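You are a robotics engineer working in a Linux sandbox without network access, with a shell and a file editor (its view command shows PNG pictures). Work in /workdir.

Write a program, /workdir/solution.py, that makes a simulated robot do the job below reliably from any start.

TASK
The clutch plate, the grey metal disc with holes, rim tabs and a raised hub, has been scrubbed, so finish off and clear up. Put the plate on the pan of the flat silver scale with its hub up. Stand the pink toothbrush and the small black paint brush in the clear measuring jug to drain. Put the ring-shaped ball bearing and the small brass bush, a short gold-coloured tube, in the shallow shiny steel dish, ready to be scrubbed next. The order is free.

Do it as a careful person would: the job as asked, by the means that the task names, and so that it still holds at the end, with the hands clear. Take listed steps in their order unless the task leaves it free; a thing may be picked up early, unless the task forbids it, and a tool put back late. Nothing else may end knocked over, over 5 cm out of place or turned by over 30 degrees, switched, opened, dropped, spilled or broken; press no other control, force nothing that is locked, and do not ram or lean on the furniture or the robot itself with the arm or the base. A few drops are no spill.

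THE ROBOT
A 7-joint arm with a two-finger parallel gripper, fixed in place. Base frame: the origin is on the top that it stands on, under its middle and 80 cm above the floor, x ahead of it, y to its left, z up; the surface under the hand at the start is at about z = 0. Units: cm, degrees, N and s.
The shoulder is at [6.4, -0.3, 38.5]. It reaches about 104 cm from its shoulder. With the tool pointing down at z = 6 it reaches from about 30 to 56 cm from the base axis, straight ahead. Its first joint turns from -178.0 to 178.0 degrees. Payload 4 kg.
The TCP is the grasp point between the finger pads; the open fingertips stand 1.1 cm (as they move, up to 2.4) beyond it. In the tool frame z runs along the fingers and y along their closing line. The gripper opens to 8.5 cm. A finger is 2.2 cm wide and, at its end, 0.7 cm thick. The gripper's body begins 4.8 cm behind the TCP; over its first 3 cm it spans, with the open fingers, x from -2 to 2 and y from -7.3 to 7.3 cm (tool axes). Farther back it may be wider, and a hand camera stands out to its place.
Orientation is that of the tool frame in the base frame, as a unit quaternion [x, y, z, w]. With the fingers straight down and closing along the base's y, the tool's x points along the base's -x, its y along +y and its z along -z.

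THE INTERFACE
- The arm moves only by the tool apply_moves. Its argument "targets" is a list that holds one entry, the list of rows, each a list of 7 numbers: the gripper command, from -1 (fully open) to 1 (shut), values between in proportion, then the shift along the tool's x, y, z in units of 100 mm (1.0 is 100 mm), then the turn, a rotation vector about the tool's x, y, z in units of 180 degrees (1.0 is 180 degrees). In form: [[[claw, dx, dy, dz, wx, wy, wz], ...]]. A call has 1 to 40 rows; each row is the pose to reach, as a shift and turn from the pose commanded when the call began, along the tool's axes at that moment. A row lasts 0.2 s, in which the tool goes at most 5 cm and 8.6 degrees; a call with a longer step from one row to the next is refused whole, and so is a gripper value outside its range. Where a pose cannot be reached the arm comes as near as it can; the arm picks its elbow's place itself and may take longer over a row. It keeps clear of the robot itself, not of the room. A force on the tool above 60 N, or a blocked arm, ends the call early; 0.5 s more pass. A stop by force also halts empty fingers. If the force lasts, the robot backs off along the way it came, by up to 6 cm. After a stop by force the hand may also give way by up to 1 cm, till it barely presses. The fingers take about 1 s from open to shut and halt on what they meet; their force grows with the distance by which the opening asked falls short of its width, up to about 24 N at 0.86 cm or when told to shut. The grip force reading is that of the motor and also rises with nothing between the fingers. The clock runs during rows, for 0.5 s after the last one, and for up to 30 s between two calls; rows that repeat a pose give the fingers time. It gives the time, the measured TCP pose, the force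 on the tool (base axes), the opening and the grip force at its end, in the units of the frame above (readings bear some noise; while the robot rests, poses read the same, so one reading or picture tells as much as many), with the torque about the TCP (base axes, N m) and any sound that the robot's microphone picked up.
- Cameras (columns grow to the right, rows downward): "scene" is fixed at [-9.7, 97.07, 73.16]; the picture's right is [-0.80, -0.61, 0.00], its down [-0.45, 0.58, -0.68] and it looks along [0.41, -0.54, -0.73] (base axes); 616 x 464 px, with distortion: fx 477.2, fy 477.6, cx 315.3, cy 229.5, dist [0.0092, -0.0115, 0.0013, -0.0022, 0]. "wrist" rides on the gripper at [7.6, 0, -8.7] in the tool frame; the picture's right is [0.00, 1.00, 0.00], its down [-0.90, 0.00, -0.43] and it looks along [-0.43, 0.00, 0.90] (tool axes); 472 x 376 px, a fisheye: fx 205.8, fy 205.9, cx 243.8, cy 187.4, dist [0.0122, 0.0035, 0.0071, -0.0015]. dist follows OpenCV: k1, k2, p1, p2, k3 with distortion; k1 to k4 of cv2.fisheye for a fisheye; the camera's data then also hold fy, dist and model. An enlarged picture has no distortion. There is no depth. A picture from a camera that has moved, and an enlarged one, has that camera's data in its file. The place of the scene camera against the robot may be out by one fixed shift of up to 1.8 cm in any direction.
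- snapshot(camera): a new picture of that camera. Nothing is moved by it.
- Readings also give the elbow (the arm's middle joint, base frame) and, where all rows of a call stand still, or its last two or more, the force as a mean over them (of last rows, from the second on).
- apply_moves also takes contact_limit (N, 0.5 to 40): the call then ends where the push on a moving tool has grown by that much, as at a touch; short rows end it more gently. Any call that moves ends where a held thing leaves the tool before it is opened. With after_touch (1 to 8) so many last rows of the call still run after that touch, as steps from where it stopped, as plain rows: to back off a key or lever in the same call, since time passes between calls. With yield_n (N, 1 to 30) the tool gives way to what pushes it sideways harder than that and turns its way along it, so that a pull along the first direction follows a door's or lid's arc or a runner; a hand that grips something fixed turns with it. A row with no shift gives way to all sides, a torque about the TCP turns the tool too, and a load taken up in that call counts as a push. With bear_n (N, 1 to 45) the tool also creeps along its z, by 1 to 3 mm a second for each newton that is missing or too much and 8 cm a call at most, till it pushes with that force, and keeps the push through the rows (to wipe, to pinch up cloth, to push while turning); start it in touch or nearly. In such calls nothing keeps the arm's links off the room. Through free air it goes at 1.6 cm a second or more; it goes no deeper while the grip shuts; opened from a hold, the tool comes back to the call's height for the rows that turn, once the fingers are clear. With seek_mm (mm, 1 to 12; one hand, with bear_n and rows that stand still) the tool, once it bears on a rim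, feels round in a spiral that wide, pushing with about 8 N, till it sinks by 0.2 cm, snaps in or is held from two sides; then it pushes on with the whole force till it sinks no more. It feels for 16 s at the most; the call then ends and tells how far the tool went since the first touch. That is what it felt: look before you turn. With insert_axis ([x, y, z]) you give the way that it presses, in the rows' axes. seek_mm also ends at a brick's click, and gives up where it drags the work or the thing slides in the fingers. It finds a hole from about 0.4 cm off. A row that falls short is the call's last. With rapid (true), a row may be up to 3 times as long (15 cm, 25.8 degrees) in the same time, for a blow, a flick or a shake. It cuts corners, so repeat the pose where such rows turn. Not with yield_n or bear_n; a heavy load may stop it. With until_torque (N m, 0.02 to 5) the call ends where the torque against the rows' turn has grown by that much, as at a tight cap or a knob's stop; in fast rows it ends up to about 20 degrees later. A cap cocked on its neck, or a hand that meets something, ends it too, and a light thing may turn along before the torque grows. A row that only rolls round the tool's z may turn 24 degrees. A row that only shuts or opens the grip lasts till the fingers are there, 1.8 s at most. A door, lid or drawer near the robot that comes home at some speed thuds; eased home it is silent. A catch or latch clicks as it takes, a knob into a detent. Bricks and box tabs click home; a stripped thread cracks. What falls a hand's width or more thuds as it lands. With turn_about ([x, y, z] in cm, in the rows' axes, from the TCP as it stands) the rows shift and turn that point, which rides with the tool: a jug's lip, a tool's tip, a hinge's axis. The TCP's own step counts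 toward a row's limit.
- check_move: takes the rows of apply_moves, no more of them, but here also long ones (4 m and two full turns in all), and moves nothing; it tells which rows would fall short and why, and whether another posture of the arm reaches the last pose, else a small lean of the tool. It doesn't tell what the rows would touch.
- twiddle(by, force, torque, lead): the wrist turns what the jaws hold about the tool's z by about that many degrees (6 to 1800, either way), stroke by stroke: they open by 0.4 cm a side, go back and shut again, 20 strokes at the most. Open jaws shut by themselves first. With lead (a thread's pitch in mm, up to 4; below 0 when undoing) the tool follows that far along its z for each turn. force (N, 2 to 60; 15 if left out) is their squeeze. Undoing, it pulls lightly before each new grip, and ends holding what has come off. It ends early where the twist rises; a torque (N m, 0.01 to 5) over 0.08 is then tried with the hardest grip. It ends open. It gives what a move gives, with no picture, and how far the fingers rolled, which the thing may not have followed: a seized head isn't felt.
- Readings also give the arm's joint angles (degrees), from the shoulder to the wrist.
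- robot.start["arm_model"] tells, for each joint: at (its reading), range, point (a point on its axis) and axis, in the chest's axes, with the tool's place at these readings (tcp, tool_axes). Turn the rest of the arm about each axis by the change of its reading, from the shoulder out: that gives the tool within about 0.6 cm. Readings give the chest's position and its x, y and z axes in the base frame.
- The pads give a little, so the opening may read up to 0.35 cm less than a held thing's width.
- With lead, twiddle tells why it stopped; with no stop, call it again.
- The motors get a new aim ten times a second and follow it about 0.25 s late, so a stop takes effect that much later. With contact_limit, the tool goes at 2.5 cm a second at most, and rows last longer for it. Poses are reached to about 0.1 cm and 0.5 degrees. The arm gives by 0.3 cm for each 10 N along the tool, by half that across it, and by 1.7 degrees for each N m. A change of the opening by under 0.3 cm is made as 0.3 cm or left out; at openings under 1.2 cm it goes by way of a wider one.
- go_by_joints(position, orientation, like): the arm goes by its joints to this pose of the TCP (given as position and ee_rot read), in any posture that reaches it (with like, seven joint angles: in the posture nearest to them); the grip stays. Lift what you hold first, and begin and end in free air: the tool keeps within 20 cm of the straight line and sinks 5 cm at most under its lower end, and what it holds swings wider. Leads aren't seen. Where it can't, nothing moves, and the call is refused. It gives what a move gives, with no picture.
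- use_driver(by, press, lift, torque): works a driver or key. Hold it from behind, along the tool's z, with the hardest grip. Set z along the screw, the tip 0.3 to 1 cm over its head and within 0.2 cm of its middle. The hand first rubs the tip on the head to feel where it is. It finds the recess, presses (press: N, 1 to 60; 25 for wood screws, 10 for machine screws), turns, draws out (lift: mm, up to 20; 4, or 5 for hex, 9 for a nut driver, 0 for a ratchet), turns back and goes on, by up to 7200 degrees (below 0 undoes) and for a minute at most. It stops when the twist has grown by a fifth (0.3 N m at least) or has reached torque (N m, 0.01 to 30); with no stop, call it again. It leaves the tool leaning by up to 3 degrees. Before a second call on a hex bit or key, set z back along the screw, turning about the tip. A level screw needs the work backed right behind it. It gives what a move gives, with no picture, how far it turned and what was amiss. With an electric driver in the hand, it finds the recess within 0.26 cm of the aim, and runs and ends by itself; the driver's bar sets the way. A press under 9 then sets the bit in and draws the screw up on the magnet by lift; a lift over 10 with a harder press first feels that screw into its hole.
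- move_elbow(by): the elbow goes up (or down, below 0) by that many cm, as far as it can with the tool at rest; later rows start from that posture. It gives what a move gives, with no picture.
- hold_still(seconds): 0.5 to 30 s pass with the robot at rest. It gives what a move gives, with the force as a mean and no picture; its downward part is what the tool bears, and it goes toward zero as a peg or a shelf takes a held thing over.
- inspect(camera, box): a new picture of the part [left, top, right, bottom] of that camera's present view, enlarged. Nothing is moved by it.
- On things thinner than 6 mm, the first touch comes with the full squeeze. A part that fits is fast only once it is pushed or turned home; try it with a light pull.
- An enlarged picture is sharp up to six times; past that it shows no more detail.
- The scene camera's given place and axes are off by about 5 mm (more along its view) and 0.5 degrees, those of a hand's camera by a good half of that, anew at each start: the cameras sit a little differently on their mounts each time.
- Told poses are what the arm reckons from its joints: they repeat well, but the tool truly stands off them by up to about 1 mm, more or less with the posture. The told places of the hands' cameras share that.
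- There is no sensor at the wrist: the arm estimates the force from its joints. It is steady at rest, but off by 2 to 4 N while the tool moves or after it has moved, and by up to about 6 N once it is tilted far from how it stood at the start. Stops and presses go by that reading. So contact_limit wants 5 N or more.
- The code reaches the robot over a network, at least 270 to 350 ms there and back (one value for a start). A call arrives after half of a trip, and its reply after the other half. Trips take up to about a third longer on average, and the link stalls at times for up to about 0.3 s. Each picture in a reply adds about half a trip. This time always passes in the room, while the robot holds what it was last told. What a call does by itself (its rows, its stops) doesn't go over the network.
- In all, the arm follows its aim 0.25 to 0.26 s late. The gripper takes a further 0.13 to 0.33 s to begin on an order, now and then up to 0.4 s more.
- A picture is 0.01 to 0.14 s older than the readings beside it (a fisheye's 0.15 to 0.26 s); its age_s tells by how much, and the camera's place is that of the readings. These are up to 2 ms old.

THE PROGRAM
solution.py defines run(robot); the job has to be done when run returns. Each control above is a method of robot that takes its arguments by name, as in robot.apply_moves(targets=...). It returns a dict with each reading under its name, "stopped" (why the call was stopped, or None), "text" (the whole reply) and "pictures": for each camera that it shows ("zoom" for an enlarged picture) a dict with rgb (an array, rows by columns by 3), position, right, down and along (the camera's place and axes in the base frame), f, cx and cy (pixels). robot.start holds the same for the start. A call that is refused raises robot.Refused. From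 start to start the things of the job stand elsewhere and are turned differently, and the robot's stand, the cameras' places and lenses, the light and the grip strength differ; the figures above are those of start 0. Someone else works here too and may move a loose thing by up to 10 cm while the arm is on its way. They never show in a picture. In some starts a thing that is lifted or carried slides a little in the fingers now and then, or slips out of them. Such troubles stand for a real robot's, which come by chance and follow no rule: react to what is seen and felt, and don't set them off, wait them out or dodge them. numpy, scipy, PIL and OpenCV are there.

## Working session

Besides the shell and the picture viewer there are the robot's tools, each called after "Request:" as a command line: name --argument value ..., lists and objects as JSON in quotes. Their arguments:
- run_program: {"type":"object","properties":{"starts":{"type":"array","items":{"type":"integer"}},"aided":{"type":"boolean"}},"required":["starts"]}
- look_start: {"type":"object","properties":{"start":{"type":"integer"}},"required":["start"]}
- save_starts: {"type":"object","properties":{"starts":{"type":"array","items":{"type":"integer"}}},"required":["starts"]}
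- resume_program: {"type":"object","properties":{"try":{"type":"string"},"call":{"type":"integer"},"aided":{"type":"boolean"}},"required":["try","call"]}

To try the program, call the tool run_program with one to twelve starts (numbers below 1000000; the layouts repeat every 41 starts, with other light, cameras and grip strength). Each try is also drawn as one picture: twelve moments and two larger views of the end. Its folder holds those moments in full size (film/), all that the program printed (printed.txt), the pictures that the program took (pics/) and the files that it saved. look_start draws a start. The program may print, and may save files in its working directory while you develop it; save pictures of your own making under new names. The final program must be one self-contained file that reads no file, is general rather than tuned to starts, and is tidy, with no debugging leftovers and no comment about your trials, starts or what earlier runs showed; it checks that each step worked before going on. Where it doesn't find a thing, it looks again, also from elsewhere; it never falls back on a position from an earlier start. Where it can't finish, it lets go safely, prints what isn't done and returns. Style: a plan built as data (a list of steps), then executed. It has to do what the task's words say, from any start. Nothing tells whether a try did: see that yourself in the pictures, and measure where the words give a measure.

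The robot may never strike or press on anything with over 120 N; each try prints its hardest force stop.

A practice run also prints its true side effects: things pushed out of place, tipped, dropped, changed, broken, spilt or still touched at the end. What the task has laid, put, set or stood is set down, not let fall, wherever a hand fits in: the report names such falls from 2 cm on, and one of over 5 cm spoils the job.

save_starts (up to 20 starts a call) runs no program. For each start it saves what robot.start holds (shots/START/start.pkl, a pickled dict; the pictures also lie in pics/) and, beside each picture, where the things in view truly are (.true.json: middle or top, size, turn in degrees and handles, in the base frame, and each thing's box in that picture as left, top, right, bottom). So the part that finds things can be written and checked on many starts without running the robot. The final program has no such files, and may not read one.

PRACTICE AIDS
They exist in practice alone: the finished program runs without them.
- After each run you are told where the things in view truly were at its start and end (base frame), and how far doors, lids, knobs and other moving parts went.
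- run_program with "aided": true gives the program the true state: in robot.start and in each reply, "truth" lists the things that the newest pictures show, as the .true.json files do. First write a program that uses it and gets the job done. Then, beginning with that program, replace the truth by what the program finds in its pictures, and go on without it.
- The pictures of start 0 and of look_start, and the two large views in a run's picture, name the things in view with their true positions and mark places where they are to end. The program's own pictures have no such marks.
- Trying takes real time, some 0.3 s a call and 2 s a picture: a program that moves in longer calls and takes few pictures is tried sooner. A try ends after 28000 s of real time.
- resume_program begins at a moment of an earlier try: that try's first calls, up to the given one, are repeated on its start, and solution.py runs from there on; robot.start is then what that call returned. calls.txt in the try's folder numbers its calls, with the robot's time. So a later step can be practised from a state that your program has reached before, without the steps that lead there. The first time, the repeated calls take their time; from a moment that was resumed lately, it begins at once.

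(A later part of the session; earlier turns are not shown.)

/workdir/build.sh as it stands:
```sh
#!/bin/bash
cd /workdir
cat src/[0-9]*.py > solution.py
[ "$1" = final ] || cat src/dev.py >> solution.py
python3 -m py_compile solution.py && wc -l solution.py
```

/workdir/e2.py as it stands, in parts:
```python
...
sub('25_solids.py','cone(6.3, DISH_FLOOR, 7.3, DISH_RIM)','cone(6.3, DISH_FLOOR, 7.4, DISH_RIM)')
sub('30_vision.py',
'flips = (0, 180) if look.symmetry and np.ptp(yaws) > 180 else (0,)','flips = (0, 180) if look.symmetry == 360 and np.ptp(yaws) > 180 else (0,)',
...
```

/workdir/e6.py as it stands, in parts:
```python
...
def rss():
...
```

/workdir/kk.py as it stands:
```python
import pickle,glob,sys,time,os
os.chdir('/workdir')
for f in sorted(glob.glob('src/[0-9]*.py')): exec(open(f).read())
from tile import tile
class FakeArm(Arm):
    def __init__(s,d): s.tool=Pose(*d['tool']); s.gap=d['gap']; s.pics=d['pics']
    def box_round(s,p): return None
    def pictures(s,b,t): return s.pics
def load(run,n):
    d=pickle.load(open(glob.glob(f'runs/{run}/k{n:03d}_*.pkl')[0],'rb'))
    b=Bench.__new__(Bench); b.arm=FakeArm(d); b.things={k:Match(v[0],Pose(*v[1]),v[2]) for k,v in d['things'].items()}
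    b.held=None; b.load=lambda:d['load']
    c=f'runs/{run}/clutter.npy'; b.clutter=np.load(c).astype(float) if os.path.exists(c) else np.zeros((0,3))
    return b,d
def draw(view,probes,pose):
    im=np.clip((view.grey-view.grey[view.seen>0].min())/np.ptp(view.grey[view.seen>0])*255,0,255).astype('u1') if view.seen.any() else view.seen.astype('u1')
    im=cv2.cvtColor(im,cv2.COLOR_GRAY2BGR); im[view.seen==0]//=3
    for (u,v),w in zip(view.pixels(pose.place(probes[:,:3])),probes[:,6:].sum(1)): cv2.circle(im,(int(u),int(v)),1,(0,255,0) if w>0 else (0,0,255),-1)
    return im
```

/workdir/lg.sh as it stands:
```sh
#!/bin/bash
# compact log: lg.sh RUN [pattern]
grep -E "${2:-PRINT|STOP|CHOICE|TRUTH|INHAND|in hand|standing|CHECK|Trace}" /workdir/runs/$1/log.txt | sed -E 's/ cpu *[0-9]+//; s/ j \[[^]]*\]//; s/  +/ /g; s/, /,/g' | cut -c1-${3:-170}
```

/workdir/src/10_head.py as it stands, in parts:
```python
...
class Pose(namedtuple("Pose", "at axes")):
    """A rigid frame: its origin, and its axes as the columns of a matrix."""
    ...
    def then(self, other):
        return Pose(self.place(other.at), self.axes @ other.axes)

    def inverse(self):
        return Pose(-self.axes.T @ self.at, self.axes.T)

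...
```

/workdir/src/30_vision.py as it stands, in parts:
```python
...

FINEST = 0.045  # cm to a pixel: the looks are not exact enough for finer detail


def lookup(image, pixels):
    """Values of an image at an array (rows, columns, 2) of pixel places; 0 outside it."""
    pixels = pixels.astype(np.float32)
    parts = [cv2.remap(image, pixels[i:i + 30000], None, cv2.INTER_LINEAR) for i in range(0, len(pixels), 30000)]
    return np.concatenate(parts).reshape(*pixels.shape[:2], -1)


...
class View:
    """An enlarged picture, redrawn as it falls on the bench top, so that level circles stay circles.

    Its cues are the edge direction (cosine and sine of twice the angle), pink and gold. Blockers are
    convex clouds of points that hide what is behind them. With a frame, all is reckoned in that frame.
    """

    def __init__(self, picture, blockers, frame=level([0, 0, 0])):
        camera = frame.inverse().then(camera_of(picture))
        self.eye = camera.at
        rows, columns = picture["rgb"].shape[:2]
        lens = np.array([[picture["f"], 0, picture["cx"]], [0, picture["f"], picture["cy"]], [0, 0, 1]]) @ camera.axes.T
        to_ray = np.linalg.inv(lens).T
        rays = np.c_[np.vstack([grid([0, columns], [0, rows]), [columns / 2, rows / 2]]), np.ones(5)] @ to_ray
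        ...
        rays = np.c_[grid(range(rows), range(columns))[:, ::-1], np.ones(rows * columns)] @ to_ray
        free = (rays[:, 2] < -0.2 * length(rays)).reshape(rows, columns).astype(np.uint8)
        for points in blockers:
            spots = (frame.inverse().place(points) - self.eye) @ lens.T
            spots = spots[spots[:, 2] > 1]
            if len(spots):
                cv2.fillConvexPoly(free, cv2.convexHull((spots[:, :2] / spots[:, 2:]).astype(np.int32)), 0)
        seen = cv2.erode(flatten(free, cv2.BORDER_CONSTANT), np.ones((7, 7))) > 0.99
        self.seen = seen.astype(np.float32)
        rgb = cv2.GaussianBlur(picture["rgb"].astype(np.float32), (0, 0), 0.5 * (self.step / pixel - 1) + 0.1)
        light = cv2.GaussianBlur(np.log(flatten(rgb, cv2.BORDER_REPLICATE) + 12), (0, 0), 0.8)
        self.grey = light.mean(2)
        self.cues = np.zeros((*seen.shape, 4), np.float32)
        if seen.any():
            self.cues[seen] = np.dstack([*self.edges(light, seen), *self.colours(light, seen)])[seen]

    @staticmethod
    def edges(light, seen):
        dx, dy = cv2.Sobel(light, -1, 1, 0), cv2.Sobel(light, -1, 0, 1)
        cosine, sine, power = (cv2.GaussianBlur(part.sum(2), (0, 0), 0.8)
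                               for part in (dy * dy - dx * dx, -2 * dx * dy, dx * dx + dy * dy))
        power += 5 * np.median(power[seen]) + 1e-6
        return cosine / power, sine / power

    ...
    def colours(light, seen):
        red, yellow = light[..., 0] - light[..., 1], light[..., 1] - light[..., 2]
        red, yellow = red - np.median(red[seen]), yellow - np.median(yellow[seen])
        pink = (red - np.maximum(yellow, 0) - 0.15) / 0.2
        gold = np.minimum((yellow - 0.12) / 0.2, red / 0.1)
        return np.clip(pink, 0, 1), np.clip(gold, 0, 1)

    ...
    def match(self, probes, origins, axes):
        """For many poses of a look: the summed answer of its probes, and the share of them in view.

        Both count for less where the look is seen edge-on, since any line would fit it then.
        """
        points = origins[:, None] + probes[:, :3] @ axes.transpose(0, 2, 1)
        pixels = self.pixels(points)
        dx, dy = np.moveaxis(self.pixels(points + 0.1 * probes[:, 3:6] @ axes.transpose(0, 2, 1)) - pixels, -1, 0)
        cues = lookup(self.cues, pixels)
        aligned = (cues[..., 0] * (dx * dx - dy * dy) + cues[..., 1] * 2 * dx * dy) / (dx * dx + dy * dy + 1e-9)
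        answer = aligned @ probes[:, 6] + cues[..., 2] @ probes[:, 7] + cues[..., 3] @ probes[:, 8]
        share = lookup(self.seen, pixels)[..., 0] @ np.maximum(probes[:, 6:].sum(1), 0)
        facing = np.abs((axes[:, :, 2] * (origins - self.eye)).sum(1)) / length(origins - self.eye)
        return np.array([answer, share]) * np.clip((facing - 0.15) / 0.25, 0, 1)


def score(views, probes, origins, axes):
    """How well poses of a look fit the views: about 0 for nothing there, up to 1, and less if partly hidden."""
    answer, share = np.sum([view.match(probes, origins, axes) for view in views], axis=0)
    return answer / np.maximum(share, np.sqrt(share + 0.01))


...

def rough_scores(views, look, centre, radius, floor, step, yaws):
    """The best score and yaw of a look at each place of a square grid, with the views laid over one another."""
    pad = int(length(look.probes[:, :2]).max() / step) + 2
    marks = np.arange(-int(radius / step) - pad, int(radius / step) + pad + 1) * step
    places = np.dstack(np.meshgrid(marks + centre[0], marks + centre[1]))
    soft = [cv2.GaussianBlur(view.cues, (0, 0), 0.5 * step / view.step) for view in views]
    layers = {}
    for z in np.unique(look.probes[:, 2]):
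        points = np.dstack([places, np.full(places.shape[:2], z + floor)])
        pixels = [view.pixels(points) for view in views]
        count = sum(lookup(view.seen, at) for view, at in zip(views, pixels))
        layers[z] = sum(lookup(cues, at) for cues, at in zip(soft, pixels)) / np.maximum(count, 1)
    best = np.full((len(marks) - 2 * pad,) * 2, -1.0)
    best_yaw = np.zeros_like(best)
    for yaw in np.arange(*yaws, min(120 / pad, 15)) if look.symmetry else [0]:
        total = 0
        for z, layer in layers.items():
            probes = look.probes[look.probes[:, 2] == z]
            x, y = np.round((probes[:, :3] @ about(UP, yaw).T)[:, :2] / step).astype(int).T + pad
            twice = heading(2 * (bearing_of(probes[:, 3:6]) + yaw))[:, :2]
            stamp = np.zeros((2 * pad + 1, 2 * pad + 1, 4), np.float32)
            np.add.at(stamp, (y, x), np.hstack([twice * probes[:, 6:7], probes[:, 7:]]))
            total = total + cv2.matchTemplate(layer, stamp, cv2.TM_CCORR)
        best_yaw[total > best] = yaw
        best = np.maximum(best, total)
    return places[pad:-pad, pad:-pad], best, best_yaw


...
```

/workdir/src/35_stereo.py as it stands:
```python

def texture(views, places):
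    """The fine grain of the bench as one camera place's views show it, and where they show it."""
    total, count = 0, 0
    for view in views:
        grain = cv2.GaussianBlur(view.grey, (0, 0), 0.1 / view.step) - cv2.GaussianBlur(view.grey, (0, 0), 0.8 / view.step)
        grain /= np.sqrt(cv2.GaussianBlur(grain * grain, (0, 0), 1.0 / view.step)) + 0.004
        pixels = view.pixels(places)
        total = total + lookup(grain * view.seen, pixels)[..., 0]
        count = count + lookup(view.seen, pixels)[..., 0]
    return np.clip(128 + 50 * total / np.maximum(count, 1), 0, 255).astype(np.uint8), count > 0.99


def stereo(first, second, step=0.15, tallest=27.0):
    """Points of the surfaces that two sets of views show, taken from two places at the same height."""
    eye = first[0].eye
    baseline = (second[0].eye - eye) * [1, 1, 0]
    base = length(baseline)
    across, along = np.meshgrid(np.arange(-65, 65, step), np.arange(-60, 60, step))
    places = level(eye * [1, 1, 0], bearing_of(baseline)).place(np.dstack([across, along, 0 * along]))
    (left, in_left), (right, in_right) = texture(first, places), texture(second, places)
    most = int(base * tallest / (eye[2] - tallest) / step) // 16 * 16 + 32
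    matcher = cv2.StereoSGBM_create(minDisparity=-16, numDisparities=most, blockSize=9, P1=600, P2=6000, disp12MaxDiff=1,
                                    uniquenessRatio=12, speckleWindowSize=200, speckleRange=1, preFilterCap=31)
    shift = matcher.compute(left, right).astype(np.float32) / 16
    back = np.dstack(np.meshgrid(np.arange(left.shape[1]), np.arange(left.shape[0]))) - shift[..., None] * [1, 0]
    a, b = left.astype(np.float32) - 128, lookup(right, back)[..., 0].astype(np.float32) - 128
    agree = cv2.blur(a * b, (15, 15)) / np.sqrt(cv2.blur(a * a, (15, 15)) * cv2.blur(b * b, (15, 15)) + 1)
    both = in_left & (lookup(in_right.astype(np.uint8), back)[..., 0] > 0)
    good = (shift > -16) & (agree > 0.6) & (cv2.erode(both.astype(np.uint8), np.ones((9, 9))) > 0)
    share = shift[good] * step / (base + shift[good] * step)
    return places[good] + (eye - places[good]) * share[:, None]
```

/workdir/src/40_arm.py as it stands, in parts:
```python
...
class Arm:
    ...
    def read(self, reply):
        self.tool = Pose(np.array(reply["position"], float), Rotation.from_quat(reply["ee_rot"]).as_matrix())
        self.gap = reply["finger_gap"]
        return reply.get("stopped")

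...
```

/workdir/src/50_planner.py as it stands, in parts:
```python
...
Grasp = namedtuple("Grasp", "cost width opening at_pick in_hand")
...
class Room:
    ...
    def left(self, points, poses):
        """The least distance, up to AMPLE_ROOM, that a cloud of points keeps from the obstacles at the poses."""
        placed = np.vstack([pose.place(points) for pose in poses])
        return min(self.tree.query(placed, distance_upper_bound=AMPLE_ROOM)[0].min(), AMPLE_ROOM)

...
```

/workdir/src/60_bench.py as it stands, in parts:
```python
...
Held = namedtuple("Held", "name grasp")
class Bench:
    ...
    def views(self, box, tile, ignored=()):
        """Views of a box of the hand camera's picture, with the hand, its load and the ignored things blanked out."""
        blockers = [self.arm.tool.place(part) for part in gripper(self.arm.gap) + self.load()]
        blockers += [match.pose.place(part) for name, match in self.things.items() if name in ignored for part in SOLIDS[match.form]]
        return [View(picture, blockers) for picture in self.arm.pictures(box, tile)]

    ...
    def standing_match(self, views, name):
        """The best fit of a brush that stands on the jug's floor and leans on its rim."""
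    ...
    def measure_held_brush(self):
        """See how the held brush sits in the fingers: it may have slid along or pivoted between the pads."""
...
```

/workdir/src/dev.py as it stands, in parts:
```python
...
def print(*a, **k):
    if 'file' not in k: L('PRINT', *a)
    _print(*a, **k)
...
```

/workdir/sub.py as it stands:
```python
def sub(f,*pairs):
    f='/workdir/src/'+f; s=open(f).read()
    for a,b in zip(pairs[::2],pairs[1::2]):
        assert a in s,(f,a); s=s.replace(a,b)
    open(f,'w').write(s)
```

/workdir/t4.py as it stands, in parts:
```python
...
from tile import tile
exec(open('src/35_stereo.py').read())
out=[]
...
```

```bash
cd /workdir && python3 - <<'E'
from sub import sub
sub('30_vision.py','''def lookup(image, pixels):
    """Values of an image at an array (rows, columns, 2) of pixel places; 0 outside it."""
    pixels = pixels.astype(np.float32)
    parts = [cv2.remap(image, pixels[i:i + 30000], None, cv2.INTER_LINEAR) for i in range(0, len(pixels), 30000)]
    return np.concatenate(parts).reshape(*pixels.shape[:2], -1)
''','''def packed(image):
    """An image of values from -1 to 1, as bytes."""
    return np.round(128 + 127 * np.clip(image.astype(np.float32), -1, 1)).astype(np.uint8)


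def lookup(image, pixels):
    """Values of a packed image at an array (rows, columns, 2) of pixel places; 0 outside it."""
    values = cv2.remap(image, pixels.astype(np.float32), None, cv2.INTER_LINEAR, borderValue=(128,) * 4)
    return (values - np.float32(128)) / 127
''',
'''    Its cues are the edge direction (cosine and sine of twice the angle), pink and gold. Blockers are
    convex clouds of points that hide what is behind them. With a frame, all is reckoned in that frame.
''','''    Its cues are the edge direction (cosine and sine of twice the angle), pink and gold; its grain is the
    fine texture. Blockers are convex clouds of points that hide what is behind them. With a frame, all is
    reckoned in that frame.
''',
'''        self.seen = seen.astype(np.float32)
''','',
'''        self.grey = light.mean(2)
        self.cues = np.zeros((*seen.shape, 4), np.float32)
        if seen.any():
            self.cues[seen] = np.dstack([*self.edges(light, seen), *self.colours(light, seen)])[seen]
''','''        cues = np.dstack([*self.edges(light, seen), *self.colours(light, seen)]) if seen.any() else np.zeros(4)
        self.seen, self.cues = packed(seen), packed(cues * seen[..., None])
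        self.grain = packed(self.texture(light.mean(2)) * seen)

    def texture(self, grey):
        grain = cv2.GaussianBlur(grey, (0, 0), 0.1 / self.step) - cv2.GaussianBlur(grey, (0, 0), 0.8 / self.step)
        return 0.4 * grain / (np.sqrt(cv2.GaussianBlur(grain * grain, (0, 0), 1.0 / self.step)) + 0.004)
''',
'lookup(self.seen, pixels)[..., 0] @','lookup(self.seen, pixels) @',
'''    answer, share = np.sum([view.match(probes, origins, axes) for view in views], axis=0)
''','''    answer, share = np.hstack([sum(view.match(probes, origins[i:i + BATCH], axes[i:i + BATCH]) for view in views)
                               for i in range(0, len(origins), BATCH)])
''',
'''FINEST = 0.045  # cm to a pixel: the looks are not exact enough for finer detail
''','''FINEST = 0.045  # cm to a pixel: the looks are not exact enough for finer detail
BATCH = 500  # poses scored at once
''',
'''    soft = [cv2.GaussianBlur(view.cues, (0, 0), 0.5 * step / view.step) for view in views]
    layers = {}
    for z in np.unique(look.probes[:, 2]):
        points = np.dstack([places, np.full(places.shape[:2], z + floor)])
        pixels = [view.pixels(points) for view in views]
        count = sum(lookup(view.seen, at) for view, at in zip(views, pixels))
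        layers[z] = sum(lookup(cues, at) for cues, at in zip(soft, pixels)) / np.maximum(count, 1)
''','''    layers = {z: overlay(views, np.dstack([places, np.full(places.shape[:2], z + floor)]),
                         lambda view: cv2.GaussianBlur(view.cues, (0, 0), 0.5 * step / view.step))[0]
              for z in np.unique(look.probes[:, 2])}
''',
'''def rough_scores(''','''def overlay(views, places, image_of):
    """The mean of some image of the views at a grid of places, and where any view shows it."""
    total, count = 0, 0
    for view in views:
        pixels = view.pixels(places)
        total = total + np.atleast_3d(lookup(image_of(view), pixels))
        count = count + lookup(view.seen, pixels)
    return total / np.maximum(count, 1)[..., None], count > 0.99


def rough_scores(''')
s=open('src/35_stereo.py').read()
i=s.index('def texture'); j=s.index('def stereo')
s=s[:i]+s[j:]
open('src/35_stereo.py','w').write(s)
sub('35_stereo.py','''    (left, in_left), (right, in_right) = texture(first, places), texture(second, places)
''','''    (left, in_left), (right, in_right) = (overlay(views, places, lambda view: view.grain) for views in (first, second))
''',
'matcher.compute(left, right)','matcher.compute(packed(left), packed(right))',
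'''    a, b = left.astype(np.float32) - 128, lookup(right, back)[..., 0].astype(np.float32) - 128
    agree = cv2.blur(a * b, (15, 15)) / np.sqrt(cv2.blur(a * a, (15, 15)) * cv2.blur(b * b, (15, 15)) + 1)
    both = in_left & (lookup(in_right.astype(np.uint8), back)[..., 0] > 0)
''','''    a, b = left[..., 0], lookup(packed(right), back)
    agree = cv2.blur(a * b, (15, 15)) / np.sqrt(cv2.blur(a * a, (15, 15)) * cv2.blur(b * b, (15, 15)) + 1e-8)
    both = in_left & (lookup(packed(in_right), back) > 0.5)
''')
E
sed -i 's/im=np.clip((view.grey.*$/im=view.grain.copy()/; s/im\[view.seen==0\]/im[view.seen==128]/' kk.py
cat >> e6.py <<'E'
    np.save(sys.argv[1],heights)
E
python3 e6.py /tmp/h_new.npy; mv src src_new; mv src_bak2 src; python3 e6.py /tmp/h_old.npy | head -3; mv src src_bak2; mv src_new src
```

```text
start (80, 80)
views (210, 238) [4, 4, 4, 4, 4, 4, 4, 2, 2, 2, 2, 2] 7.627222097 (520, 469, 4)
stereo (282, 320) 5.940695161999999
plate (233, 320) 1.5 0.74 0.32
scale (236, 320) 10.3 0.87 0.68
dish (236, 320) 1.5 0.94 0.39
jug (243, 320) 16.7 0.52 0.37
bearing (243, 320) 0.7 0.83 0.48
bush (243, 320) 0.7 0.95 0.45
lying bush (243, 320) 3.2 0.6 0.53
toothbrush (243, 320) 8.1 0.96 0.96
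paint brush (243, 320) 10.3 0.58 0.4
start (80, 80)
views (446, 463) [4, 4, 4, 4, 4, 4, 4, 2, 2, 2, 2, 2] 7.229515127 (520, 469, 4)
stereo (497, 552) 7.243469923999999
```

```bash
cd /workdir && python3 - <<'E'
import numpy as np
a=np.load('/tmp/h_old.npy'); b=np.load('/tmp/h_new.npy')
print((a>2).sum(),(b>2).sum(),((a>2)!=(b>2)).sum(),(np.abs(a-b)>1).sum())
E
cat > e7.py <<'E'
from kk import *
from e6 import rss
b,d=load('018_start14',31); name=d['name']; b.held=Held(name,Grasp(0,0,0,None,Pose(*d['extra']))); t=time.process_time(); b.measure_held_brush(); print(rss(),time.process_time()-t, np.round(Pose(*d['extra']).then(b.held.grasp.in_hand.inverse()).at,2))
b,d=load('018_start14',34); b.held=None; t=time.process_time(); m=b.standing_match(b.views(None,0),d['name']); print(rss(),time.process_time()-t,m.score,m.pose.at)
E
python3 e7.py; python3 plan_test.py "[5]" 2>&1 | tail -3; rm -rf runs/019_start6[012357] runs/00* runs/01[012]*; ./build.sh; du -sh runs
```

```text
2135 2136 35 37
(87, 105) 1.026378313 [ 0.03 -0.   -0.17]
(97, 131) 1.2989151870000002 0.7346806345198289 [27.61542799 19.35521386  8.43367153]
 5 | bu t40 -51>2 c2.7 r1.3 h9 | be t33 -2>2 c1.7 r0.9 h8 | pl t40 0>3 c2.6 r2.5 h8 | pa t30 -39>-51 c0.1 r2.0 h34 | to t30 -100>-52 c0.6 r1.3 h35 20s
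1381 solution.py
2.1G	runs
```

Request:
run_program --starts '[60,61,62,63,65,66]' --aided true

```text
start 60: the program ran to its end; ended at 591 s after 320 calls; force stops 0; side effects: none; picture: runs/020_start60/film.png
truly, at the start (base frame, cm): clutch plate middle [39.7, 36.9, 1.7], turned 162.0 degrees; parts scale pan top [44.8, 55.0, 1.8], turned -90.0 degrees; toothbrush middle [44.1, 16.9, 0.7], turned 125.0 degrees; measuring jug middle [29.0, 1.5, 7.3], turned -90.0 degrees; oil brush middle [63.8, 23.5, 0.7], turned 98.0 degrees; ball bearing middle [20.5, 30.2, 0.8], turned 64.0 degrees; bolt dish middle [17.0, 62.0, 2.1], turned -105.0 degrees; brass bush middle [19.7, 46.1, 1.1], turned 25.0 degrees; parts scale tare button middle [34.4, 49.5, 1.9], slid to -0.0 (shut 0.0, open 0.2)
truly, at the end (base frame, cm): clutch plate middle [45.0, 54.8, 3.5], turned 176.0 degrees; parts scale pan top [44.8, 55.0, 1.8], turned -90.0 degrees; toothbrush middle [25.9, 0.6, 9.7], turned 166.0 degrees; measuring jug middle [29.0, 1.5, 7.3], turned -90.0 degrees; oil brush middle [28.2, 3.0, 7.9], turned 5.0 degrees; ball bearing middle [17.3, 63.2, 2.2], turned 95.0 degrees; bolt dish middle [17.0, 62.0, 2.1], turned -105.0 degrees; brass bush middle [16.5, 58.4, 2.5], turned 25.0 degrees
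truly, parts that move: parts scale tare button slides from 0 (shut) to 2 (open) mm: -0 at the start, -0 to -0 on the way, -0 at the end
Done: put the brass bush in the steel dish
Done: put the ball bearing in the steel dish
Done: put the clutch plate on the scale's pan, hub up
Done: stand the paint brush in the jug
Done: stand the toothbrush in the jug

start 61: the program ran to its end; ended at 567 s after 335 calls; force stops 0; side effects: none; picture: runs/020_start61/film.png
truly, at the start (base frame, cm): clutch plate middle [45.9, 45.1, 1.7], turned 135.0 degrees; parts scale pan top [44.8, 65.0, 1.8], turned -90.0 degrees; toothbrush middle [44.1, 26.9, 0.7], turned 125.0 degrees; measuring jug middle [29.0, 11.5, 7.3], turned -90.0 degrees; oil brush middle [62.6, 43.5, 0.7], turned 60.0 degrees; ball bearing middle [27.1, 50.8, 0.8], turned -139.0 degrees; bolt dish middle [18.8, 69.3, 2.1], turned 13.0 degrees; brass bush middle [20.4, 37.5, 1.1], turned 96.0 degrees
truly, at the end (base frame, cm): clutch plate middle [44.8, 65.2, 3.5], turned 154.0 degrees; parts scale pan top [44.8, 65.0, 1.8], turned -90.0 degrees; toothbrush middle [28.3, 12.8, 8.5], turned -172.0 degrees; measuring jug middle [29.0, 11.5, 7.3], turned -90.0 degrees; oil brush middle [26.9, 11.2, 8.7], turned 30.0 degrees; ball bearing middle [18.5, 70.4, 2.2], turned -108.0 degrees; bolt dish middle [18.8, 69.3, 2.1], turned 13.0 degrees; brass bush middle [17.9, 65.6, 2.5], turned 87.0 degrees
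truly, parts that move: parts scale tare button slides from 0 (shut) to 2 (open) mm: -0 at the start, -0 to -0 on the way, -0 at the end
Setback: the arm stopped short (stopped in row 6: the held thing left the tool; the commanded pose is now the measured one).
Done: put the brass bush in the steel dish
Done: put the ball bearing in the steel dish
Done: put the clutch plate on the scale's pan, hub up
Done: stand the paint brush in the jug
Done: stand the toothbrush in the jug

start 62: the program ran to its end; ended at 604 s after 340 calls; force stops 0; side effects: none; picture: runs/020_start62/film.png
truly, at the start (base frame, cm): clutch plate middle [65.1, 7.6, 1.7], turned 99.0 degrees; parts scale pan top [81.2, 17.8, 1.8], turned -135.0 degrees; toothbrush middle [53.7, -8.6, 0.7], turned 80.0 degrees; measuring jug middle [36.6, -5.4, 7.3], turned 51.0 degrees; oil brush middle [78.2, -8.3, 0.7], turned -122.0 degrees; ball bearing middle [45.3, 12.7, 0.8], turned 180.0 degrees; bolt dish middle [68.2, 41.8, 2.1], turned 161.0 degrees; brass bush middle [57.7, 25.5, 1.1], turned -75.0 degrees; fan cowl middle [31.1, -31.1, 2.3], turned -105.0 degrees
truly, at the end (base frame, cm): clutch plate middle [81.1, 17.9, 3.5], turned 114.0 degrees; parts scale pan top [81.2, 17.8, 1.8], turned -135.0 degrees; toothbrush middle [35.9, -5.8, 8.5], turned 129.0 degrees; measuring jug middle [36.6, -5.4, 7.3], turned 51.0 degrees; oil brush middle [33.6, -4.8, 8.7], turned -32.0 degrees; ball bearing middle [69.9, 42.9, 2.2], turned -178.0 degrees; bolt dish middle [68.2, 41.8, 2.1], turned 161.0 degrees; brass bush middle [65.3, 39.9, 2.5], turned -75.0 degrees
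truly, parts that move: parts scale tare button slides from 0 (shut) to 2 (open) mm: -0 at the start, -0 to -0 on the way, -0 at the end
Done: put the brass bush in the steel dish
Done: put the ball bearing in the steel dish
Done: put the clutch plate on the scale's pan, hub up
Done: stand the paint brush in the jug
Done: stand the toothbrush in the jug

start 63: the program ran to its end; ended at 753 s after 414 calls; force stops 0; side effects: none; picture: runs/020_start63/film.png
truly, at the start (base frame, cm): clutch plate middle [45.8, 40.5, 1.7], turned -132.0 degrees; parts scale pan top [44.8, 60.0, 1.8], turned -90.0 degrees; toothbrush middle [44.1, 21.9, 0.7], turned 125.0 degrees; measuring jug middle [29.0, 6.5, 7.3], turned -90.0 degrees; oil brush middle [63.6, 24.8, 0.7], turned 85.0 degrees; ball bearing middle [16.9, 39.7, 0.8], turned -107.0 degrees; bolt dish middle [17.9, 60.3, 2.1], turned -77.0 degrees; brass bush middle [30.3, 25.1, 1.1], turned 124.0 degrees
truly, at the end (base frame, cm): clutch plate middle [44.3, 59.5, 3.5], turned -116.0 degrees; parts scale pan top [44.8, 60.0, 1.8], turned -90.0 degrees; toothbrush middle [27.7, 12.0, 9.8], turned 117.0 degrees; measuring jug middle [29.0, 6.5, 7.3], turned -90.0 degrees; oil brush middle [26.7, 7.6, 8.6], turned 1.0 degrees; ball bearing middle [17.9, 61.4, 2.2], turned -86.0 degrees; bolt dish middle [17.9, 60.3, 2.1], turned -77.0 degrees; brass bush middle [16.9, 56.3, 2.5], turned 155.0 degrees
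truly, parts that move: parts scale tare button slides from 0 (shut) to 2 (open) mm: -0 at the start, -0 to -0 on the way, -0 at the end
Setback: the arm stopped short (stopped in row 6: the held thing left the tool; the commanded pose is now the measured one).
Setback: the arm stopped short (stopped in row 5: the held thing left the tool; the commanded pose is now the measured one).
Done: put the brass bush in the steel dish
Done: put the ball bearing in the steel dish
Done: put the clutch plate on the scale's pan, hub up
Done: stand the paint brush in the jug
Done: stand the toothbrush in the jug

start 65: the program ran to its end; ended at 600 s after 328 calls; force stops 0; side effects: none; picture: runs/020_start65/film.png
truly, at the start (base frame, cm): clutch plate middle [71.1, 3.8, 1.7], turned -49.0 degrees; parts scale pan top [81.2, 17.8, 1.8], turned -135.0 degrees; toothbrush middle [53.7, -8.6, 0.7], turned 80.0 degrees; measuring jug middle [32.2, -8.8, 7.3], turned -135.0 degrees; oil brush middle [69.3, -18.8, 0.7], turned 96.0 degrees; ball bearing middle [45.4, 18.0, 0.8], turned 56.0 degrees; bolt dish middle [65.5, 42.4, 2.1], turned 8.0 degrees; brass bush middle [42.2, 1.1, 1.1], turned 84.0 degrees
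truly, at the end (base frame, cm): clutch plate middle [81.1, 17.7, 3.5], turned -35.0 degrees; parts scale pan top [81.2, 17.8, 1.8], turned -135.0 degrees; toothbrush middle [36.2, -5.2, 9.5], turned 55.0 degrees; measuring jug middle [32.2, -8.8, 7.3], turned -135.0 degrees; oil brush middle [31.2, -9.5, 8.7], turned 31.0 degrees; ball bearing middle [63.9, 41.4, 2.2], turned 54.0 degrees; bolt dish middle [65.5, 42.4, 2.1], turned 8.0 degrees; brass bush middle [68.4, 44.4, 2.5], turned -171.0 degrees
truly, parts that move: parts scale tare button slides from 0 (shut) to 2 (open) mm: -0 at the start, -0 to -0 on the way, -0 at the end
Done: put the brass bush in the steel dish
Done: put the ball bearing in the steel dish
Done: put the clutch plate on the scale's pan, hub up
Done: stand the paint brush in the jug
Done: stand the toothbrush in the jug

start 66: the program ran to its end; ended at 557 s after 312 calls; force stops 0; side effects: ball bearing was let fall 4 cm into its place; picture: runs/020_start66/film.png
truly, at the start (base frame, cm): clutch plate middle [34.3, 51.8, 1.7], turned -77.0 degrees; parts scale pan top [44.8, 70.0, 1.8], turned -90.0 degrees; toothbrush middle [44.1, 31.9, 0.7], turned 125.0 degrees; measuring jug middle [29.0, 16.5, 7.3], turned -90.0 degrees; oil brush middle [61.2, 61.5, 0.7], turned 81.0 degrees; ball bearing middle [21.4, 54.3, 0.8], turned 139.0 degrees; bolt dish middle [18.5, 77.3, 2.1], turned -164.0 degrees; brass bush middle [35.7, 38.9, 1.1], turned 12.0 degrees; exhaust stub middle [75.0, 24.9, 7.5], turned -90.0 degrees; 14 mm T wrench middle [82.7, 12.1, 21.1], turned -90.0 degrees; fan cowl middle [43.9, 0.0, 2.3], turned -60.0 degrees
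truly, at the end (base frame, cm): clutch plate middle [44.9, 69.9, 3.5], turned -78.0 degrees; parts scale pan top [44.8, 70.0, 1.8], turned -90.0 degrees; toothbrush middle [28.3, 17.7, 8.5], turned -115.0 degrees; measuring jug middle [29.0, 16.5, 7.3], turned -90.0 degrees; oil brush middle [29.1, 15.1, 8.8], turned 89.0 degrees; ball bearing middle [19.3, 79.0, 2.2], turned 173.0 degrees; bolt dish middle [18.5, 77.3, 2.1], turned -164.0 degrees; brass bush middle [18.0, 73.8, 2.5], turned 87.0 degrees
truly, parts that move: parts scale tare button slides from 0 (shut) to 2 (open) mm: -0 at the start, -0 to -0 on the way, -0 at the end
Setback: the arm stopped short (stopped in row 9: the held thing left the tool; the commanded pose is now the measured one).
Done: put the brass bush in the steel dish
Done: put the ball bearing in the steel dish
Done: put the clutch plate on the scale's pan, hub up
Done: stand the paint brush in the jug
Done: stand the toothbrush in the jug
```

```bash
cd /workdir; for s in 61 63 66; do echo == $s; grep -B4 -A1 "PRINT Setback" runs/020_start$s/log.txt | sed -E 's/ cpu *[0-9]+//; s/ j \[[^]]*\]//; s/  +/ /g; s/, /,/g' | cut -c1-170; ./lg.sh 020_start$s "CHOICE|TRUTH|CHECK|Trace" 130; done; grep -h "STOP" runs/020_start6[0125]/log.txt | cut -c1-200
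```

```text
== 61
[161 278s] move 8cl [45.8,44.8,5.5] gap 5.48 0N Fz 1.7 
[162 280s] move 10cl [45.9,45.1,3.5] gap 5.48 0N Fz 2.1 
[163 283s] move 4 [45.9,45.1,3.5] gap 3.08 43N Fz 2.9 
[164 285s] move 6 [45.3,44.6,8.0] gap 0.0 8N Fz 1.1 INHAND [-0.25,0.01,-4.56] tilt 0/0 STOP stopped in row 6: the held thing left the tool; the commande
[164 285s] PRINT Setback: the arm stopped short (stopped in row 6: the held thing left the tool; the commanded pose is now the measured one).
[166 288s] move 4 [45.4,44.5,8.1] gap 1.28 0N Fz 2.7 INHAND [-0.24,0.03,-4.57] tilt 0/0
[ 81 153s] CHOICE bush final cost 0.00 tilt 0 at [0.0,0.0,2.5] width 1.6
[ 85 167s] TRUTH moved brass bush [20.4,37.5,1.1] -> [13.4,38.6,1.1] yaw 96.0 87.0 tilt 0
[ 86 169s] TRUTH moved brass bush [13.4,38.6,1.1] -> [12.7,38.7,1.1] yaw 87.0 87.0 tilt 0
[ 91 169s] CHOICE bush final cost 0.00 tilt 0 at [0.0,0.0,2.5] width 1.6
[121 215s] CHOICE bearing final cost 0.16 tilt 10 at [-0.1,-0.1,2.4] width 5.2
[151 263s] CHOICE plate final cost 0.16 tilt 10 at [-0.1,-0.1,3.5] width 3.1
[171 296s] CHOICE plate final cost 0.16 tilt 10 at [-0.1,-0.1,3.5] width 3.1
[212 343s] CHOICE paint brush final cost 0.04 tilt 30 at [7.4,-0.0,2.8] width 2.3
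[253 429s] CHOICE toothbrush final cost 0.57 tilt 30 at [8.0,-0.0,2.8] width 1.5
== 63
[136 267s] move 4 [16.7,39.4,2.3] gap 5.2 26N Fz 0.7 
[137 269s] move 5 [16.7,39.4,6.7] gap 5.2 26N Fz -0.7 INHAND [0.26,-0.06,-0.04] tilt 1/0
[138 269s] route to [79.0,62.0,8.0,0.0,-0.0,11.0] (9,'top',8)
[139 273s] move 11 [17.7,54.4,8.2] gap 2.39 1N Fz 0.4 INHAND [-6.37,-0.39,-5.91] tilt 0/0 STOP stopped in row 6: the held thing left the tool; the commande
[139 273s] PRINT Setback: the arm stopped short (stopped in row 6: the held thing left the tool; the commanded pose is now the measured one).
[141 277s] move 4 [17.7,54.4,8.2] gap 1.28 0N Fz 0.4 INHAND [-6.34,-0.38,-5.91] tilt 0/0
--
[278 488s] move 8cl [41.3,33.2,4.8] gap 4.72 0N Fz 0.5 
[279 491s] move 11cl [41.6,33.8,2.7] gap 4.72 0N Fz -0.3 
[280 493s] move 4 [41.6,33.8,2.8] gap 2.45 26N Fz -0.1 
[281 495s] move 6 [40.8,32.4,7.3] gap 0.0 18N Fz -0.2 INHAND [-1.24,0.04,-4.44] tilt 0/0 STOP stopped in row 5: the held thing left the tool; the commande
[281 495s] PRINT Setback: the arm stopped short (stopped in row 5: the held thing left the tool; the commanded pose is now the measured one).
[283 499s] move 4 [40.8,32.4,7.2] gap 1.28 0N Fz 0.1 INHAND [-1.24,0.04,-4.43] tilt 0/0
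[ 89 184s] CHOICE bush final cost 0.00 tilt 0 at [0.0,0.0,2.5] width 1.6
[127 243s] CHOICE bearing final cost 0.00 tilt 0 at [0.0,0.0,2.2] width 5.2
[154 291s] CHOICE bearing final cost 0.00 tilt 0 at [0.0,0.0,2.2] width 5.2
[192 347s] CHOICE plate final cost 0.16 tilt 10 at [-0.1,-0.1,3.5] width 3.1
[239 407s] CHOICE paint brush STAGING cost 0.17 tilt 0 at [-2.8,0.0,2.4] width 4.0
[267 466s] CHOICE paint brush final cost 0.18 tilt 20 at [7.0,-0.0,2.8] width 2.3
[291 507s] CHOICE paint brush final cost 0.18 tilt 20 at [7.0,-0.0,2.8] width 2.3
[331 594s] CHOICE toothbrush final cost 0.53 tilt 30 at [8.0,-0.0,2.8] width 1.5
== 66
[138 253s] move 4 [26.0,62.6,2.5] gap 5.21 39N Fz -0.6 
[139 255s] move 6 [24.2,61.5,7.0] gap 5.21 39N Fz -2.1 INHAND [-0.37,0.01,0.04] tilt 0/0
[140 255s] route to [80.0,80.0,8.0,-9.0,-24.0,-20.0] (8,'top',8)
[141 260s] move 10 [19.4,78.6,8.0] gap 0.0 21N Fz -1.5 INHAND [-0.25,0.24,-4.12] tilt 0/0 STOP stopped in row 9: the held thing left the tool; the commande
[141 260s] PRINT Setback: the arm stopped short (stopped in row 9: the held thing left the tool; the commanded pose is now the measured one).
[143 263s] move 4 [19.4,78.6,8.0] gap 1.28 0N Fz -1.4 INHAND [-0.25,0.24,-4.12] tilt 0/0
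[ 89 172s] CHOICE bush final cost 0.83 tilt 10 at [-0.2,0.0,2.7] width 1.6
[119 222s] CHOICE bearing final cost 0.52 tilt 18 at [-0.1,-0.3,2.5] width 5.2
[123 231s] TRUTH moved ball bearing [21.4,54.3,0.8] -> [25.7,62.0,0.8] yaw 139.0 138.0 tilt 0
[124 232s] TRUTH moved ball bearing [25.7,62.0,0.8] -> [26.1,62.8,0.8] yaw 138.0 138.0 tilt 0
[129 232s] CHOICE bearing final cost 1.19 tilt 26 at [-0.5,-0.3,2.5] width 5.2
[149 271s] CHOICE plate final cost 0.52 tilt 18 at [-0.2,-0.3,3.6] width 3.1
[182 316s] CHOICE paint brush final cost 0.07 tilt 30 at [7.4,-0.0,2.8] width 2.3
[223 399s] CHOICE toothbrush final cost 0.60 tilt 30 at [8.0,-0.0,2.8] width 1.5
[271   510s cpu 148]   move 10cl [28.6,-0.1,19.1] gap 1.6 37N Fz 2.4 j [-6,45,-8,107,4,74,-5] INHAND [-0.67, -0.23, -0.11] tilt 85/85 STOP stopped in row 8: the force on the tool changed by as much a
[164   285s cpu 103]   move 6 [45.3,44.6,8.0] gap 0.0 8N Fz 1.1 j [51,54,4,86,-5,30,0] INHAND [-0.25, 0.01, -4.56] tilt 0/0 STOP stopped in row 6: the held thing left the tool; the commande
[202   333s cpu 108]   move 11cl [44.9,65.2,5.8] gap 3.08 42N Fz 0.7 j [60,78,2,32,-2,60,2] INHAND [-0.34, 0.0, -0.47] tilt 0/0 STOP stopped in row 10: the force on the tool changed by as much 
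[286   521s cpu 144]   move 11cl [36.3,-7.3,18.5] gap 1.59 20N Fz -0.5 j [-50,54,-27,96,-3,75,-33] INHAND [-0.38, 0.02, -0.12] tilt 77/77 STOP stopped in row 11: the force on the tool changed by as mu
[144   271s cpu  99]   move 10cl [64.0,41.4,4.2] gap 5.16 38N Fz 2.5 j [33,72,-8,52,11,47,-12] INHAND [-0.24, 0.06, -0.42] tilt 0/0 STOP stopped in row 9: the force on the tool changed by as much a
[201   365s cpu 110]   move 13cl [61.1,12.3,2.4] gap 4.08 38N Fz 0.0 j [9,62,-6,80,8,39,12] INHAND [0.03, -0.02, 0.03] tilt 1/0 STOP stopped in row 12: the force on the tool changed by as much 
```

Request:
run_program --starts '[67,68,69,71,72,73,74]' --aided true

```text
start 67: the program ran to its end; ended at 620 s after 360 calls; force stops 0; side effects: none; picture: runs/021_start67/film.png
truly, at the start (base frame, cm): clutch plate middle [68.5, 3.9, 1.7], turned 106.0 degrees; parts scale pan top [81.2, 17.8, 1.8], turned -135.0 degrees; toothbrush middle [53.7, -8.6, 0.7], turned 80.0 degrees; measuring jug middle [32.2, -8.8, 7.3], turned -135.0 degrees; oil brush middle [66.4, -19.4, 0.7], turned 83.0 degrees; ball bearing middle [59.5, 19.0, 0.8], turned 135.0 degrees; bolt dish middle [69.1, 41.5, 2.1], turned 141.0 degrees; brass bush middle [38.0, 10.0, 1.1], turned -83.0 degrees; 14 mm T wrench middle [67.0, -49.9, 21.1], turned -135.0 degrees; fan cowl middle [31.1, -31.1, 2.3], turned -105.0 degrees; exhaust stub middle [70.6, -35.4, 7.5], turned -135.0 degrees; woven sack middle [59.6, -61.6, 18.8], its own corners [[55.5, -23.9, 19.8], [23.5, -55.2, 10.1], [66.3, -97.9, 12.1], [100.5, -62.5, 16.0]], 89% lying open; 12 mm T wrench middle [70.1, -53.8, 20.3], turned -135.0 degrees; 40 mm case bolt middle [29.4, -42.7, 0.7], turned -135.0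 degrees; upturned crate middle [62.6, -60.4, 9.8], turned -135.0 degrees; 40 mm case bolt middle [25.2, -42.8, 0.7], turned -110.0 degrees
truly, at the end (base frame, cm): clutch plate middle [80.8, 18.2, 3.5], turned 122.0 degrees; parts scale pan top [81.2, 17.8, 1.8], turned -135.0 degrees; toothbrush middle [36.1, -5.1, 9.4], turned 51.0 degrees; measuring jug middle [32.2, -8.8, 7.3], turned -135.0 degrees; oil brush middle [31.0, -9.5, 8.7], turned 31.0 degrees; ball bearing middle [70.0, 42.3, 2.2], turned 150.0 degrees; bolt dish middle [69.1, 41.5, 2.1], turned 141.0 degrees; brass bush middle [66.0, 39.6, 2.5], turned -8.0 degrees
truly, parts that move: parts scale tare button slides from 0 (shut) to 2 (open) mm: -0 at the start, -0 to -0 on the way, -0 at the end
Done: put the brass bush in the steel dish
Done: put the ball bearing in the steel dish
Done: put the clutch plate on the scale's pan, hub up
Done: stand the paint brush in the jug
Done: stand the toothbrush in the jug

start 68: the program ran to its end; ended at 661 s after 394 calls; force stops 0; side effects: none; picture: runs/021_start68/film.png
truly, at the start (base frame, cm): clutch plate middle [61.7, -5.8, 1.7], turned 56.0 degrees; parts scale pan top [74.1, 10.8, 1.8], turned -135.0 degrees; toothbrush middle [46.6, -15.7, 0.7], turned 80.0 degrees; measuring jug middle [29.5, -9.7, 7.3], turned -114.0 degrees; oil brush middle [73.6, -16.6, 0.7], turned -102.0 degrees; ball bearing middle [46.9, 12.9, 0.8], turned -94.0 degrees; bolt dish middle [55.4, 28.5, 2.1], turned 77.0 degrees; brass bush middle [39.9, 15.9, 1.1], turned -177.0 degrees
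truly, at the end (base frame, cm): clutch plate middle [73.8, 10.7, 3.5], turned 54.0 degrees; parts scale pan top [74.1, 10.8, 1.8], turned -135.0 degrees; toothbrush middle [29.8, -7.8, 8.6], turned 136.0 degrees; measuring jug middle [29.5, -9.7, 7.3], turned -114.0 degrees; oil brush middle [26.8, -8.5, 8.9], turned 0.0 degrees; ball bearing middle [56.2, 29.4, 2.2], turned -80.0 degrees; bolt dish middle [55.4, 28.5, 2.1], turned 77.0 degrees; brass bush middle [52.0, 26.9, 2.5], turned -163.0 degrees
truly, parts that move: parts scale tare button slides from 0 (shut) to 2 (open) mm: -0 at the start, -0 to -0 on the way, -0 at the end
Setback: the arm stopped short (stopped in row 7: the held thing left the tool; the commanded pose is now the measured one).
Setback: the fingers met something above the plate.
Setback: the fingers met something above the plate.
Done: put the brass bush in the steel dish
Done: put the ball bearing in the steel dish
Done: put the clutch plate on the scale's pan, hub up
Done: stand the paint brush in the jug
Done: stand the toothbrush in the jug

start 69: the program ran to its end; ended at 524 s after 294 calls; force stops 0; side effects: none; picture: runs/021_start69/film.png
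truly, at the start (base frame, cm): clutch plate middle [43.4, 42.2, 1.7], turned -178.0 degrees; parts scale pan top [44.8, 60.0, 1.8], turned -90.0 degrees; toothbrush middle [44.1, 21.9, 0.7], turned 125.0 degrees; measuring jug middle [29.0, 6.5, 7.3], turned -90.0 degrees; oil brush middle [66.6, 42.9, 0.7], turned 78.0 degrees; ball bearing middle [18.6, 40.6, 0.8], turned -17.0 degrees; bolt dish middle [17.9, 56.4, 2.1], turned 114.0 degrees; brass bush middle [31.5, 42.9, 1.1], turned -117.0 degrees
truly, at the end (base frame, cm): clutch plate middle [44.5, 60.1, 3.5], turned -162.0 degrees; parts scale pan top [44.8, 60.0, 1.8], turned -90.0 degrees; toothbrush middle [28.3, 12.0, 9.7], turned 124.0 degrees; measuring jug middle [29.0, 6.5, 7.3], turned -90.0 degrees; oil brush middle [27.4, 5.7, 8.8], turned 62.0 degrees; ball bearing middle [17.7, 58.3, 2.2], turned -2.0 degrees; bolt dish middle [17.9, 56.4, 2.1], turned 114.0 degrees; brass bush middle [16.9, 53.0, 2.5], turned -103.0 degrees
truly, parts that move: parts scale tare button slides from 0 (shut) to 2 (open) mm: -0 at the start, -0 to -0 on the way, -0 at the end
Done: put the brass bush in the steel dish
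Done: put the ball bearing in the steel dish
Done: put the clutch plate on the scale's pan, hub up
Done: stand the paint brush in the jug
Done: stand the toothbrush in the jug

start 71: the program ran to its end; ended at 622 s after 345 calls; force stops 0; side effects: none; picture: runs/021_start71/film.png
truly, at the start (base frame, cm): clutch plate middle [53.9, -9.6, 1.7], turned -164.0 degrees; parts scale pan top [67.0, 3.7, 1.8], turned -135.0 degrees; toothbrush middle [39.6, -22.7, 0.7], turned 80.0 degrees; measuring jug middle [18.1, -23.0, 7.3], turned -135.0 degrees; oil brush middle [55.4, -32.6, 0.7], turned -161.0 degrees; ball bearing middle [42.1, 0.4, 0.8], turned -158.0 degrees; bolt dish middle [52.5, 26.3, 2.1], turned 57.0 degrees; brass bush middle [38.5, -4.9, 1.1], turned -3.0 degrees; parts scale tare button middle [55.8, 7.2, 1.9], slid to -0.0 (shut 0.0, open 0.2)
truly, at the end (base frame, cm): clutch plate middle [66.6, 3.6, 3.5], turned -149.0 degrees; parts scale pan top [67.0, 3.7, 1.8], turned -135.0 degrees; toothbrush middle [20.9, -21.7, 8.5], turned 73.0 degrees; measuring jug middle [18.1, -22.9, 7.3], turned -135.0 degrees; oil brush middle [19.2, -19.4, 8.6], turned -87.0 degrees; ball bearing middle [52.9, 26.8, 2.2], turned -128.0 degrees; bolt dish middle [52.5, 26.3, 2.1], turned 57.0 degrees; brass bush middle [49.2, 24.3, 2.5], turned -18.0 degrees
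truly, parts that move: parts scale tare button slides from 0 (shut) to 2 (open) mm: -0 at the start, -0 to -0 on the way, -0 at the end
Done: put the brass bush in the steel dish
Done: put the ball bearing in the steel dish
Done: put the clutch plate on the scale's pan, hub up
Done: stand the paint brush in the jug
Done: stand the toothbrush in the jug

start 72: the program ran to its end; ended at 652 s after 359 calls; force stops 0; side effects: none; picture: runs/021_start72/film.png
truly, at the start (base frame, cm): clutch plate middle [36.3, 48.2, 1.7], turned -84.0 degrees; parts scale pan top [44.8, 70.0, 1.8], turned -90.0 degrees; toothbrush middle [44.1, 31.9, 0.7], turned 125.0 degrees; measuring jug middle [29.0, 16.5, 7.3], turned -90.0 degrees; oil brush middle [62.9, 38.8, 0.7], turned -62.0 degrees; ball bearing middle [18.5, 55.6, 0.8], turned -27.0 degrees; bolt dish middle [19.0, 68.8, 2.1], turned 97.0 degrees; brass bush middle [26.3, 41.6, 1.1], turned 105.0 degrees
truly, at the end (base frame, cm): clutch plate middle [44.6, 69.9, 3.5], turned -84.0 degrees; parts scale pan top [44.8, 70.0, 1.8], turned -90.0 degrees; toothbrush middle [29.4, 18.0, 8.5], turned -133.0 degrees; measuring jug middle [29.6, 17.2, 7.3], turned -81.0 degrees; oil brush middle [27.1, 18.7, 8.6], turned 7.0 degrees; ball bearing middle [19.3, 70.0, 2.2], turned -12.0 degrees; bolt dish middle [19.0, 68.8, 2.1], turned 97.0 degrees; brass bush middle [18.5, 65.2, 2.5], turned 120.0 degrees
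truly, parts that move: parts scale tare button slides from 0 (shut) to 2 (open) mm: -0 at the start, -0 to -0 on the way, -0 at the end
Setback: the arm stopped short (stopped in row 15: the held thing left the tool; the commanded pose is now the measured one).
Done: put the brass bush in the steel dish
Done: put the ball bearing in the steel dish
Done: put the clutch plate on the scale's pan, hub up
Done: stand the paint brush in the jug
Done: stand the toothbrush in the jug

start 73: the program ran to its end; ended at 650 s after 377 calls; force stops 0; side effects: none; picture: runs/021_start73/film.png
truly, at the start (base frame, cm): clutch plate middle [46.3, 52.0, 1.7], turned 102.0 degrees; parts scale pan top [44.8, 70.0, 1.8], turned -90.0 degrees; toothbrush middle [44.1, 31.9, 0.7], turned 125.0 degrees; measuring jug middle [29.0, 16.5, 7.3], turned -90.0 degrees; oil brush middle [62.3, 35.6, 0.7], turned 37.0 degrees; ball bearing middle [25.9, 48.5, 0.8], turned 38.0 degrees; bolt dish middle [18.5, 73.7, 2.1], turned -18.0 degrees; brass bush middle [25.5, 42.1, 1.1], turned -151.0 degrees
truly, at the end (base frame, cm): clutch plate middle [44.7, 70.4, 3.5], turned 101.0 degrees; parts scale pan top [44.8, 70.0, 1.8], turned -90.0 degrees; toothbrush middle [28.6, 17.3, 8.5], turned -105.0 degrees; measuring jug middle [29.0, 16.5, 7.3], turned -90.0 degrees; oil brush middle [29.5, 15.3, 8.7], turned 91.0 degrees; ball bearing middle [17.9, 74.6, 2.2], turned 53.0 degrees; bolt dish middle [18.5, 73.7, 2.1], turned -18.0 degrees; brass bush middle [17.2, 70.0, 2.5], turned -150.0 degrees
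truly, parts that move: parts scale tare button slides from 0 (shut) to 2 (open) mm: -0 at the start, -0 to -0 on the way, -0 at the end
Setback: the fingers missed the paint brush.
Done: put the brass bush in the steel dish
Done: put the ball bearing in the steel dish
Done: put the clutch plate on the scale's pan, hub up
Done: stand the paint brush in the jug
Done: stand the toothbrush in the jug

start 74: the program ran to its end; ended at 877 s after 455 calls; force stops 0; side effects: none; picture: runs/021_start74/film.png
truly, at the start (base frame, cm): clutch plate middle [39.8, 41.9, 1.7], turned 79.0 degrees; parts scale pan top [44.8, 60.0, 1.8], turned -90.0 degrees; toothbrush middle [44.1, 21.9, 0.7], turned 125.0 degrees; measuring jug middle [27.2, 18.4, 7.3], turned -98.0 degrees; oil brush middle [61.3, 26.4, 0.7], turned -122.0 degrees; ball bearing middle [21.2, 41.4, 0.8], turned 74.0 degrees; bolt dish middle [18.0, 65.1, 2.1], turned -109.0 degrees; brass bush middle [26.9, 38.3, 1.1], turned 50.0 degrees
truly, at the end (base frame, cm): clutch plate middle [45.2, 59.8, 3.5], turned 95.0 degrees; parts scale pan top [44.8, 60.0, 1.8], turned -90.0 degrees; toothbrush middle [27.1, 20.6, 8.6], turned 170.0 degrees; measuring jug middle [27.2, 18.3, 7.3], turned -98.0 degrees; oil brush middle [24.9, 19.2, 8.7], turned 3.0 degrees; ball bearing middle [18.2, 66.9, 2.2], turned 88.0 degrees; bolt dish middle [18.0, 65.1, 2.1], turned -109.0 degrees; brass bush middle [17.6, 61.5, 2.5], turned -10.0 degrees
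truly, parts that move: parts scale tare button slides from 0 (shut) to 2 (open) mm: -0 at the start, -0 to -0 on the way, -0 at the end
Setback: the arm stopped short (stopped in row 6: the held thing left the tool; the commanded pose is now the measured one).
Setback: the arm stopped short (stopped in row 5: the held thing left the tool; the commanded pose is now the measured one).
Setback: the arm stopped short (stopped in row 7: the held thing left the tool; the commanded pose is now the measured one).
Done: put the brass bush in the steel dish
Done: put the ball bearing in the steel dish
Done: put the clutch plate on the scale's pan, hub up
Done: stand the paint brush in the jug
Done: stand the toothbrush in the jug
```

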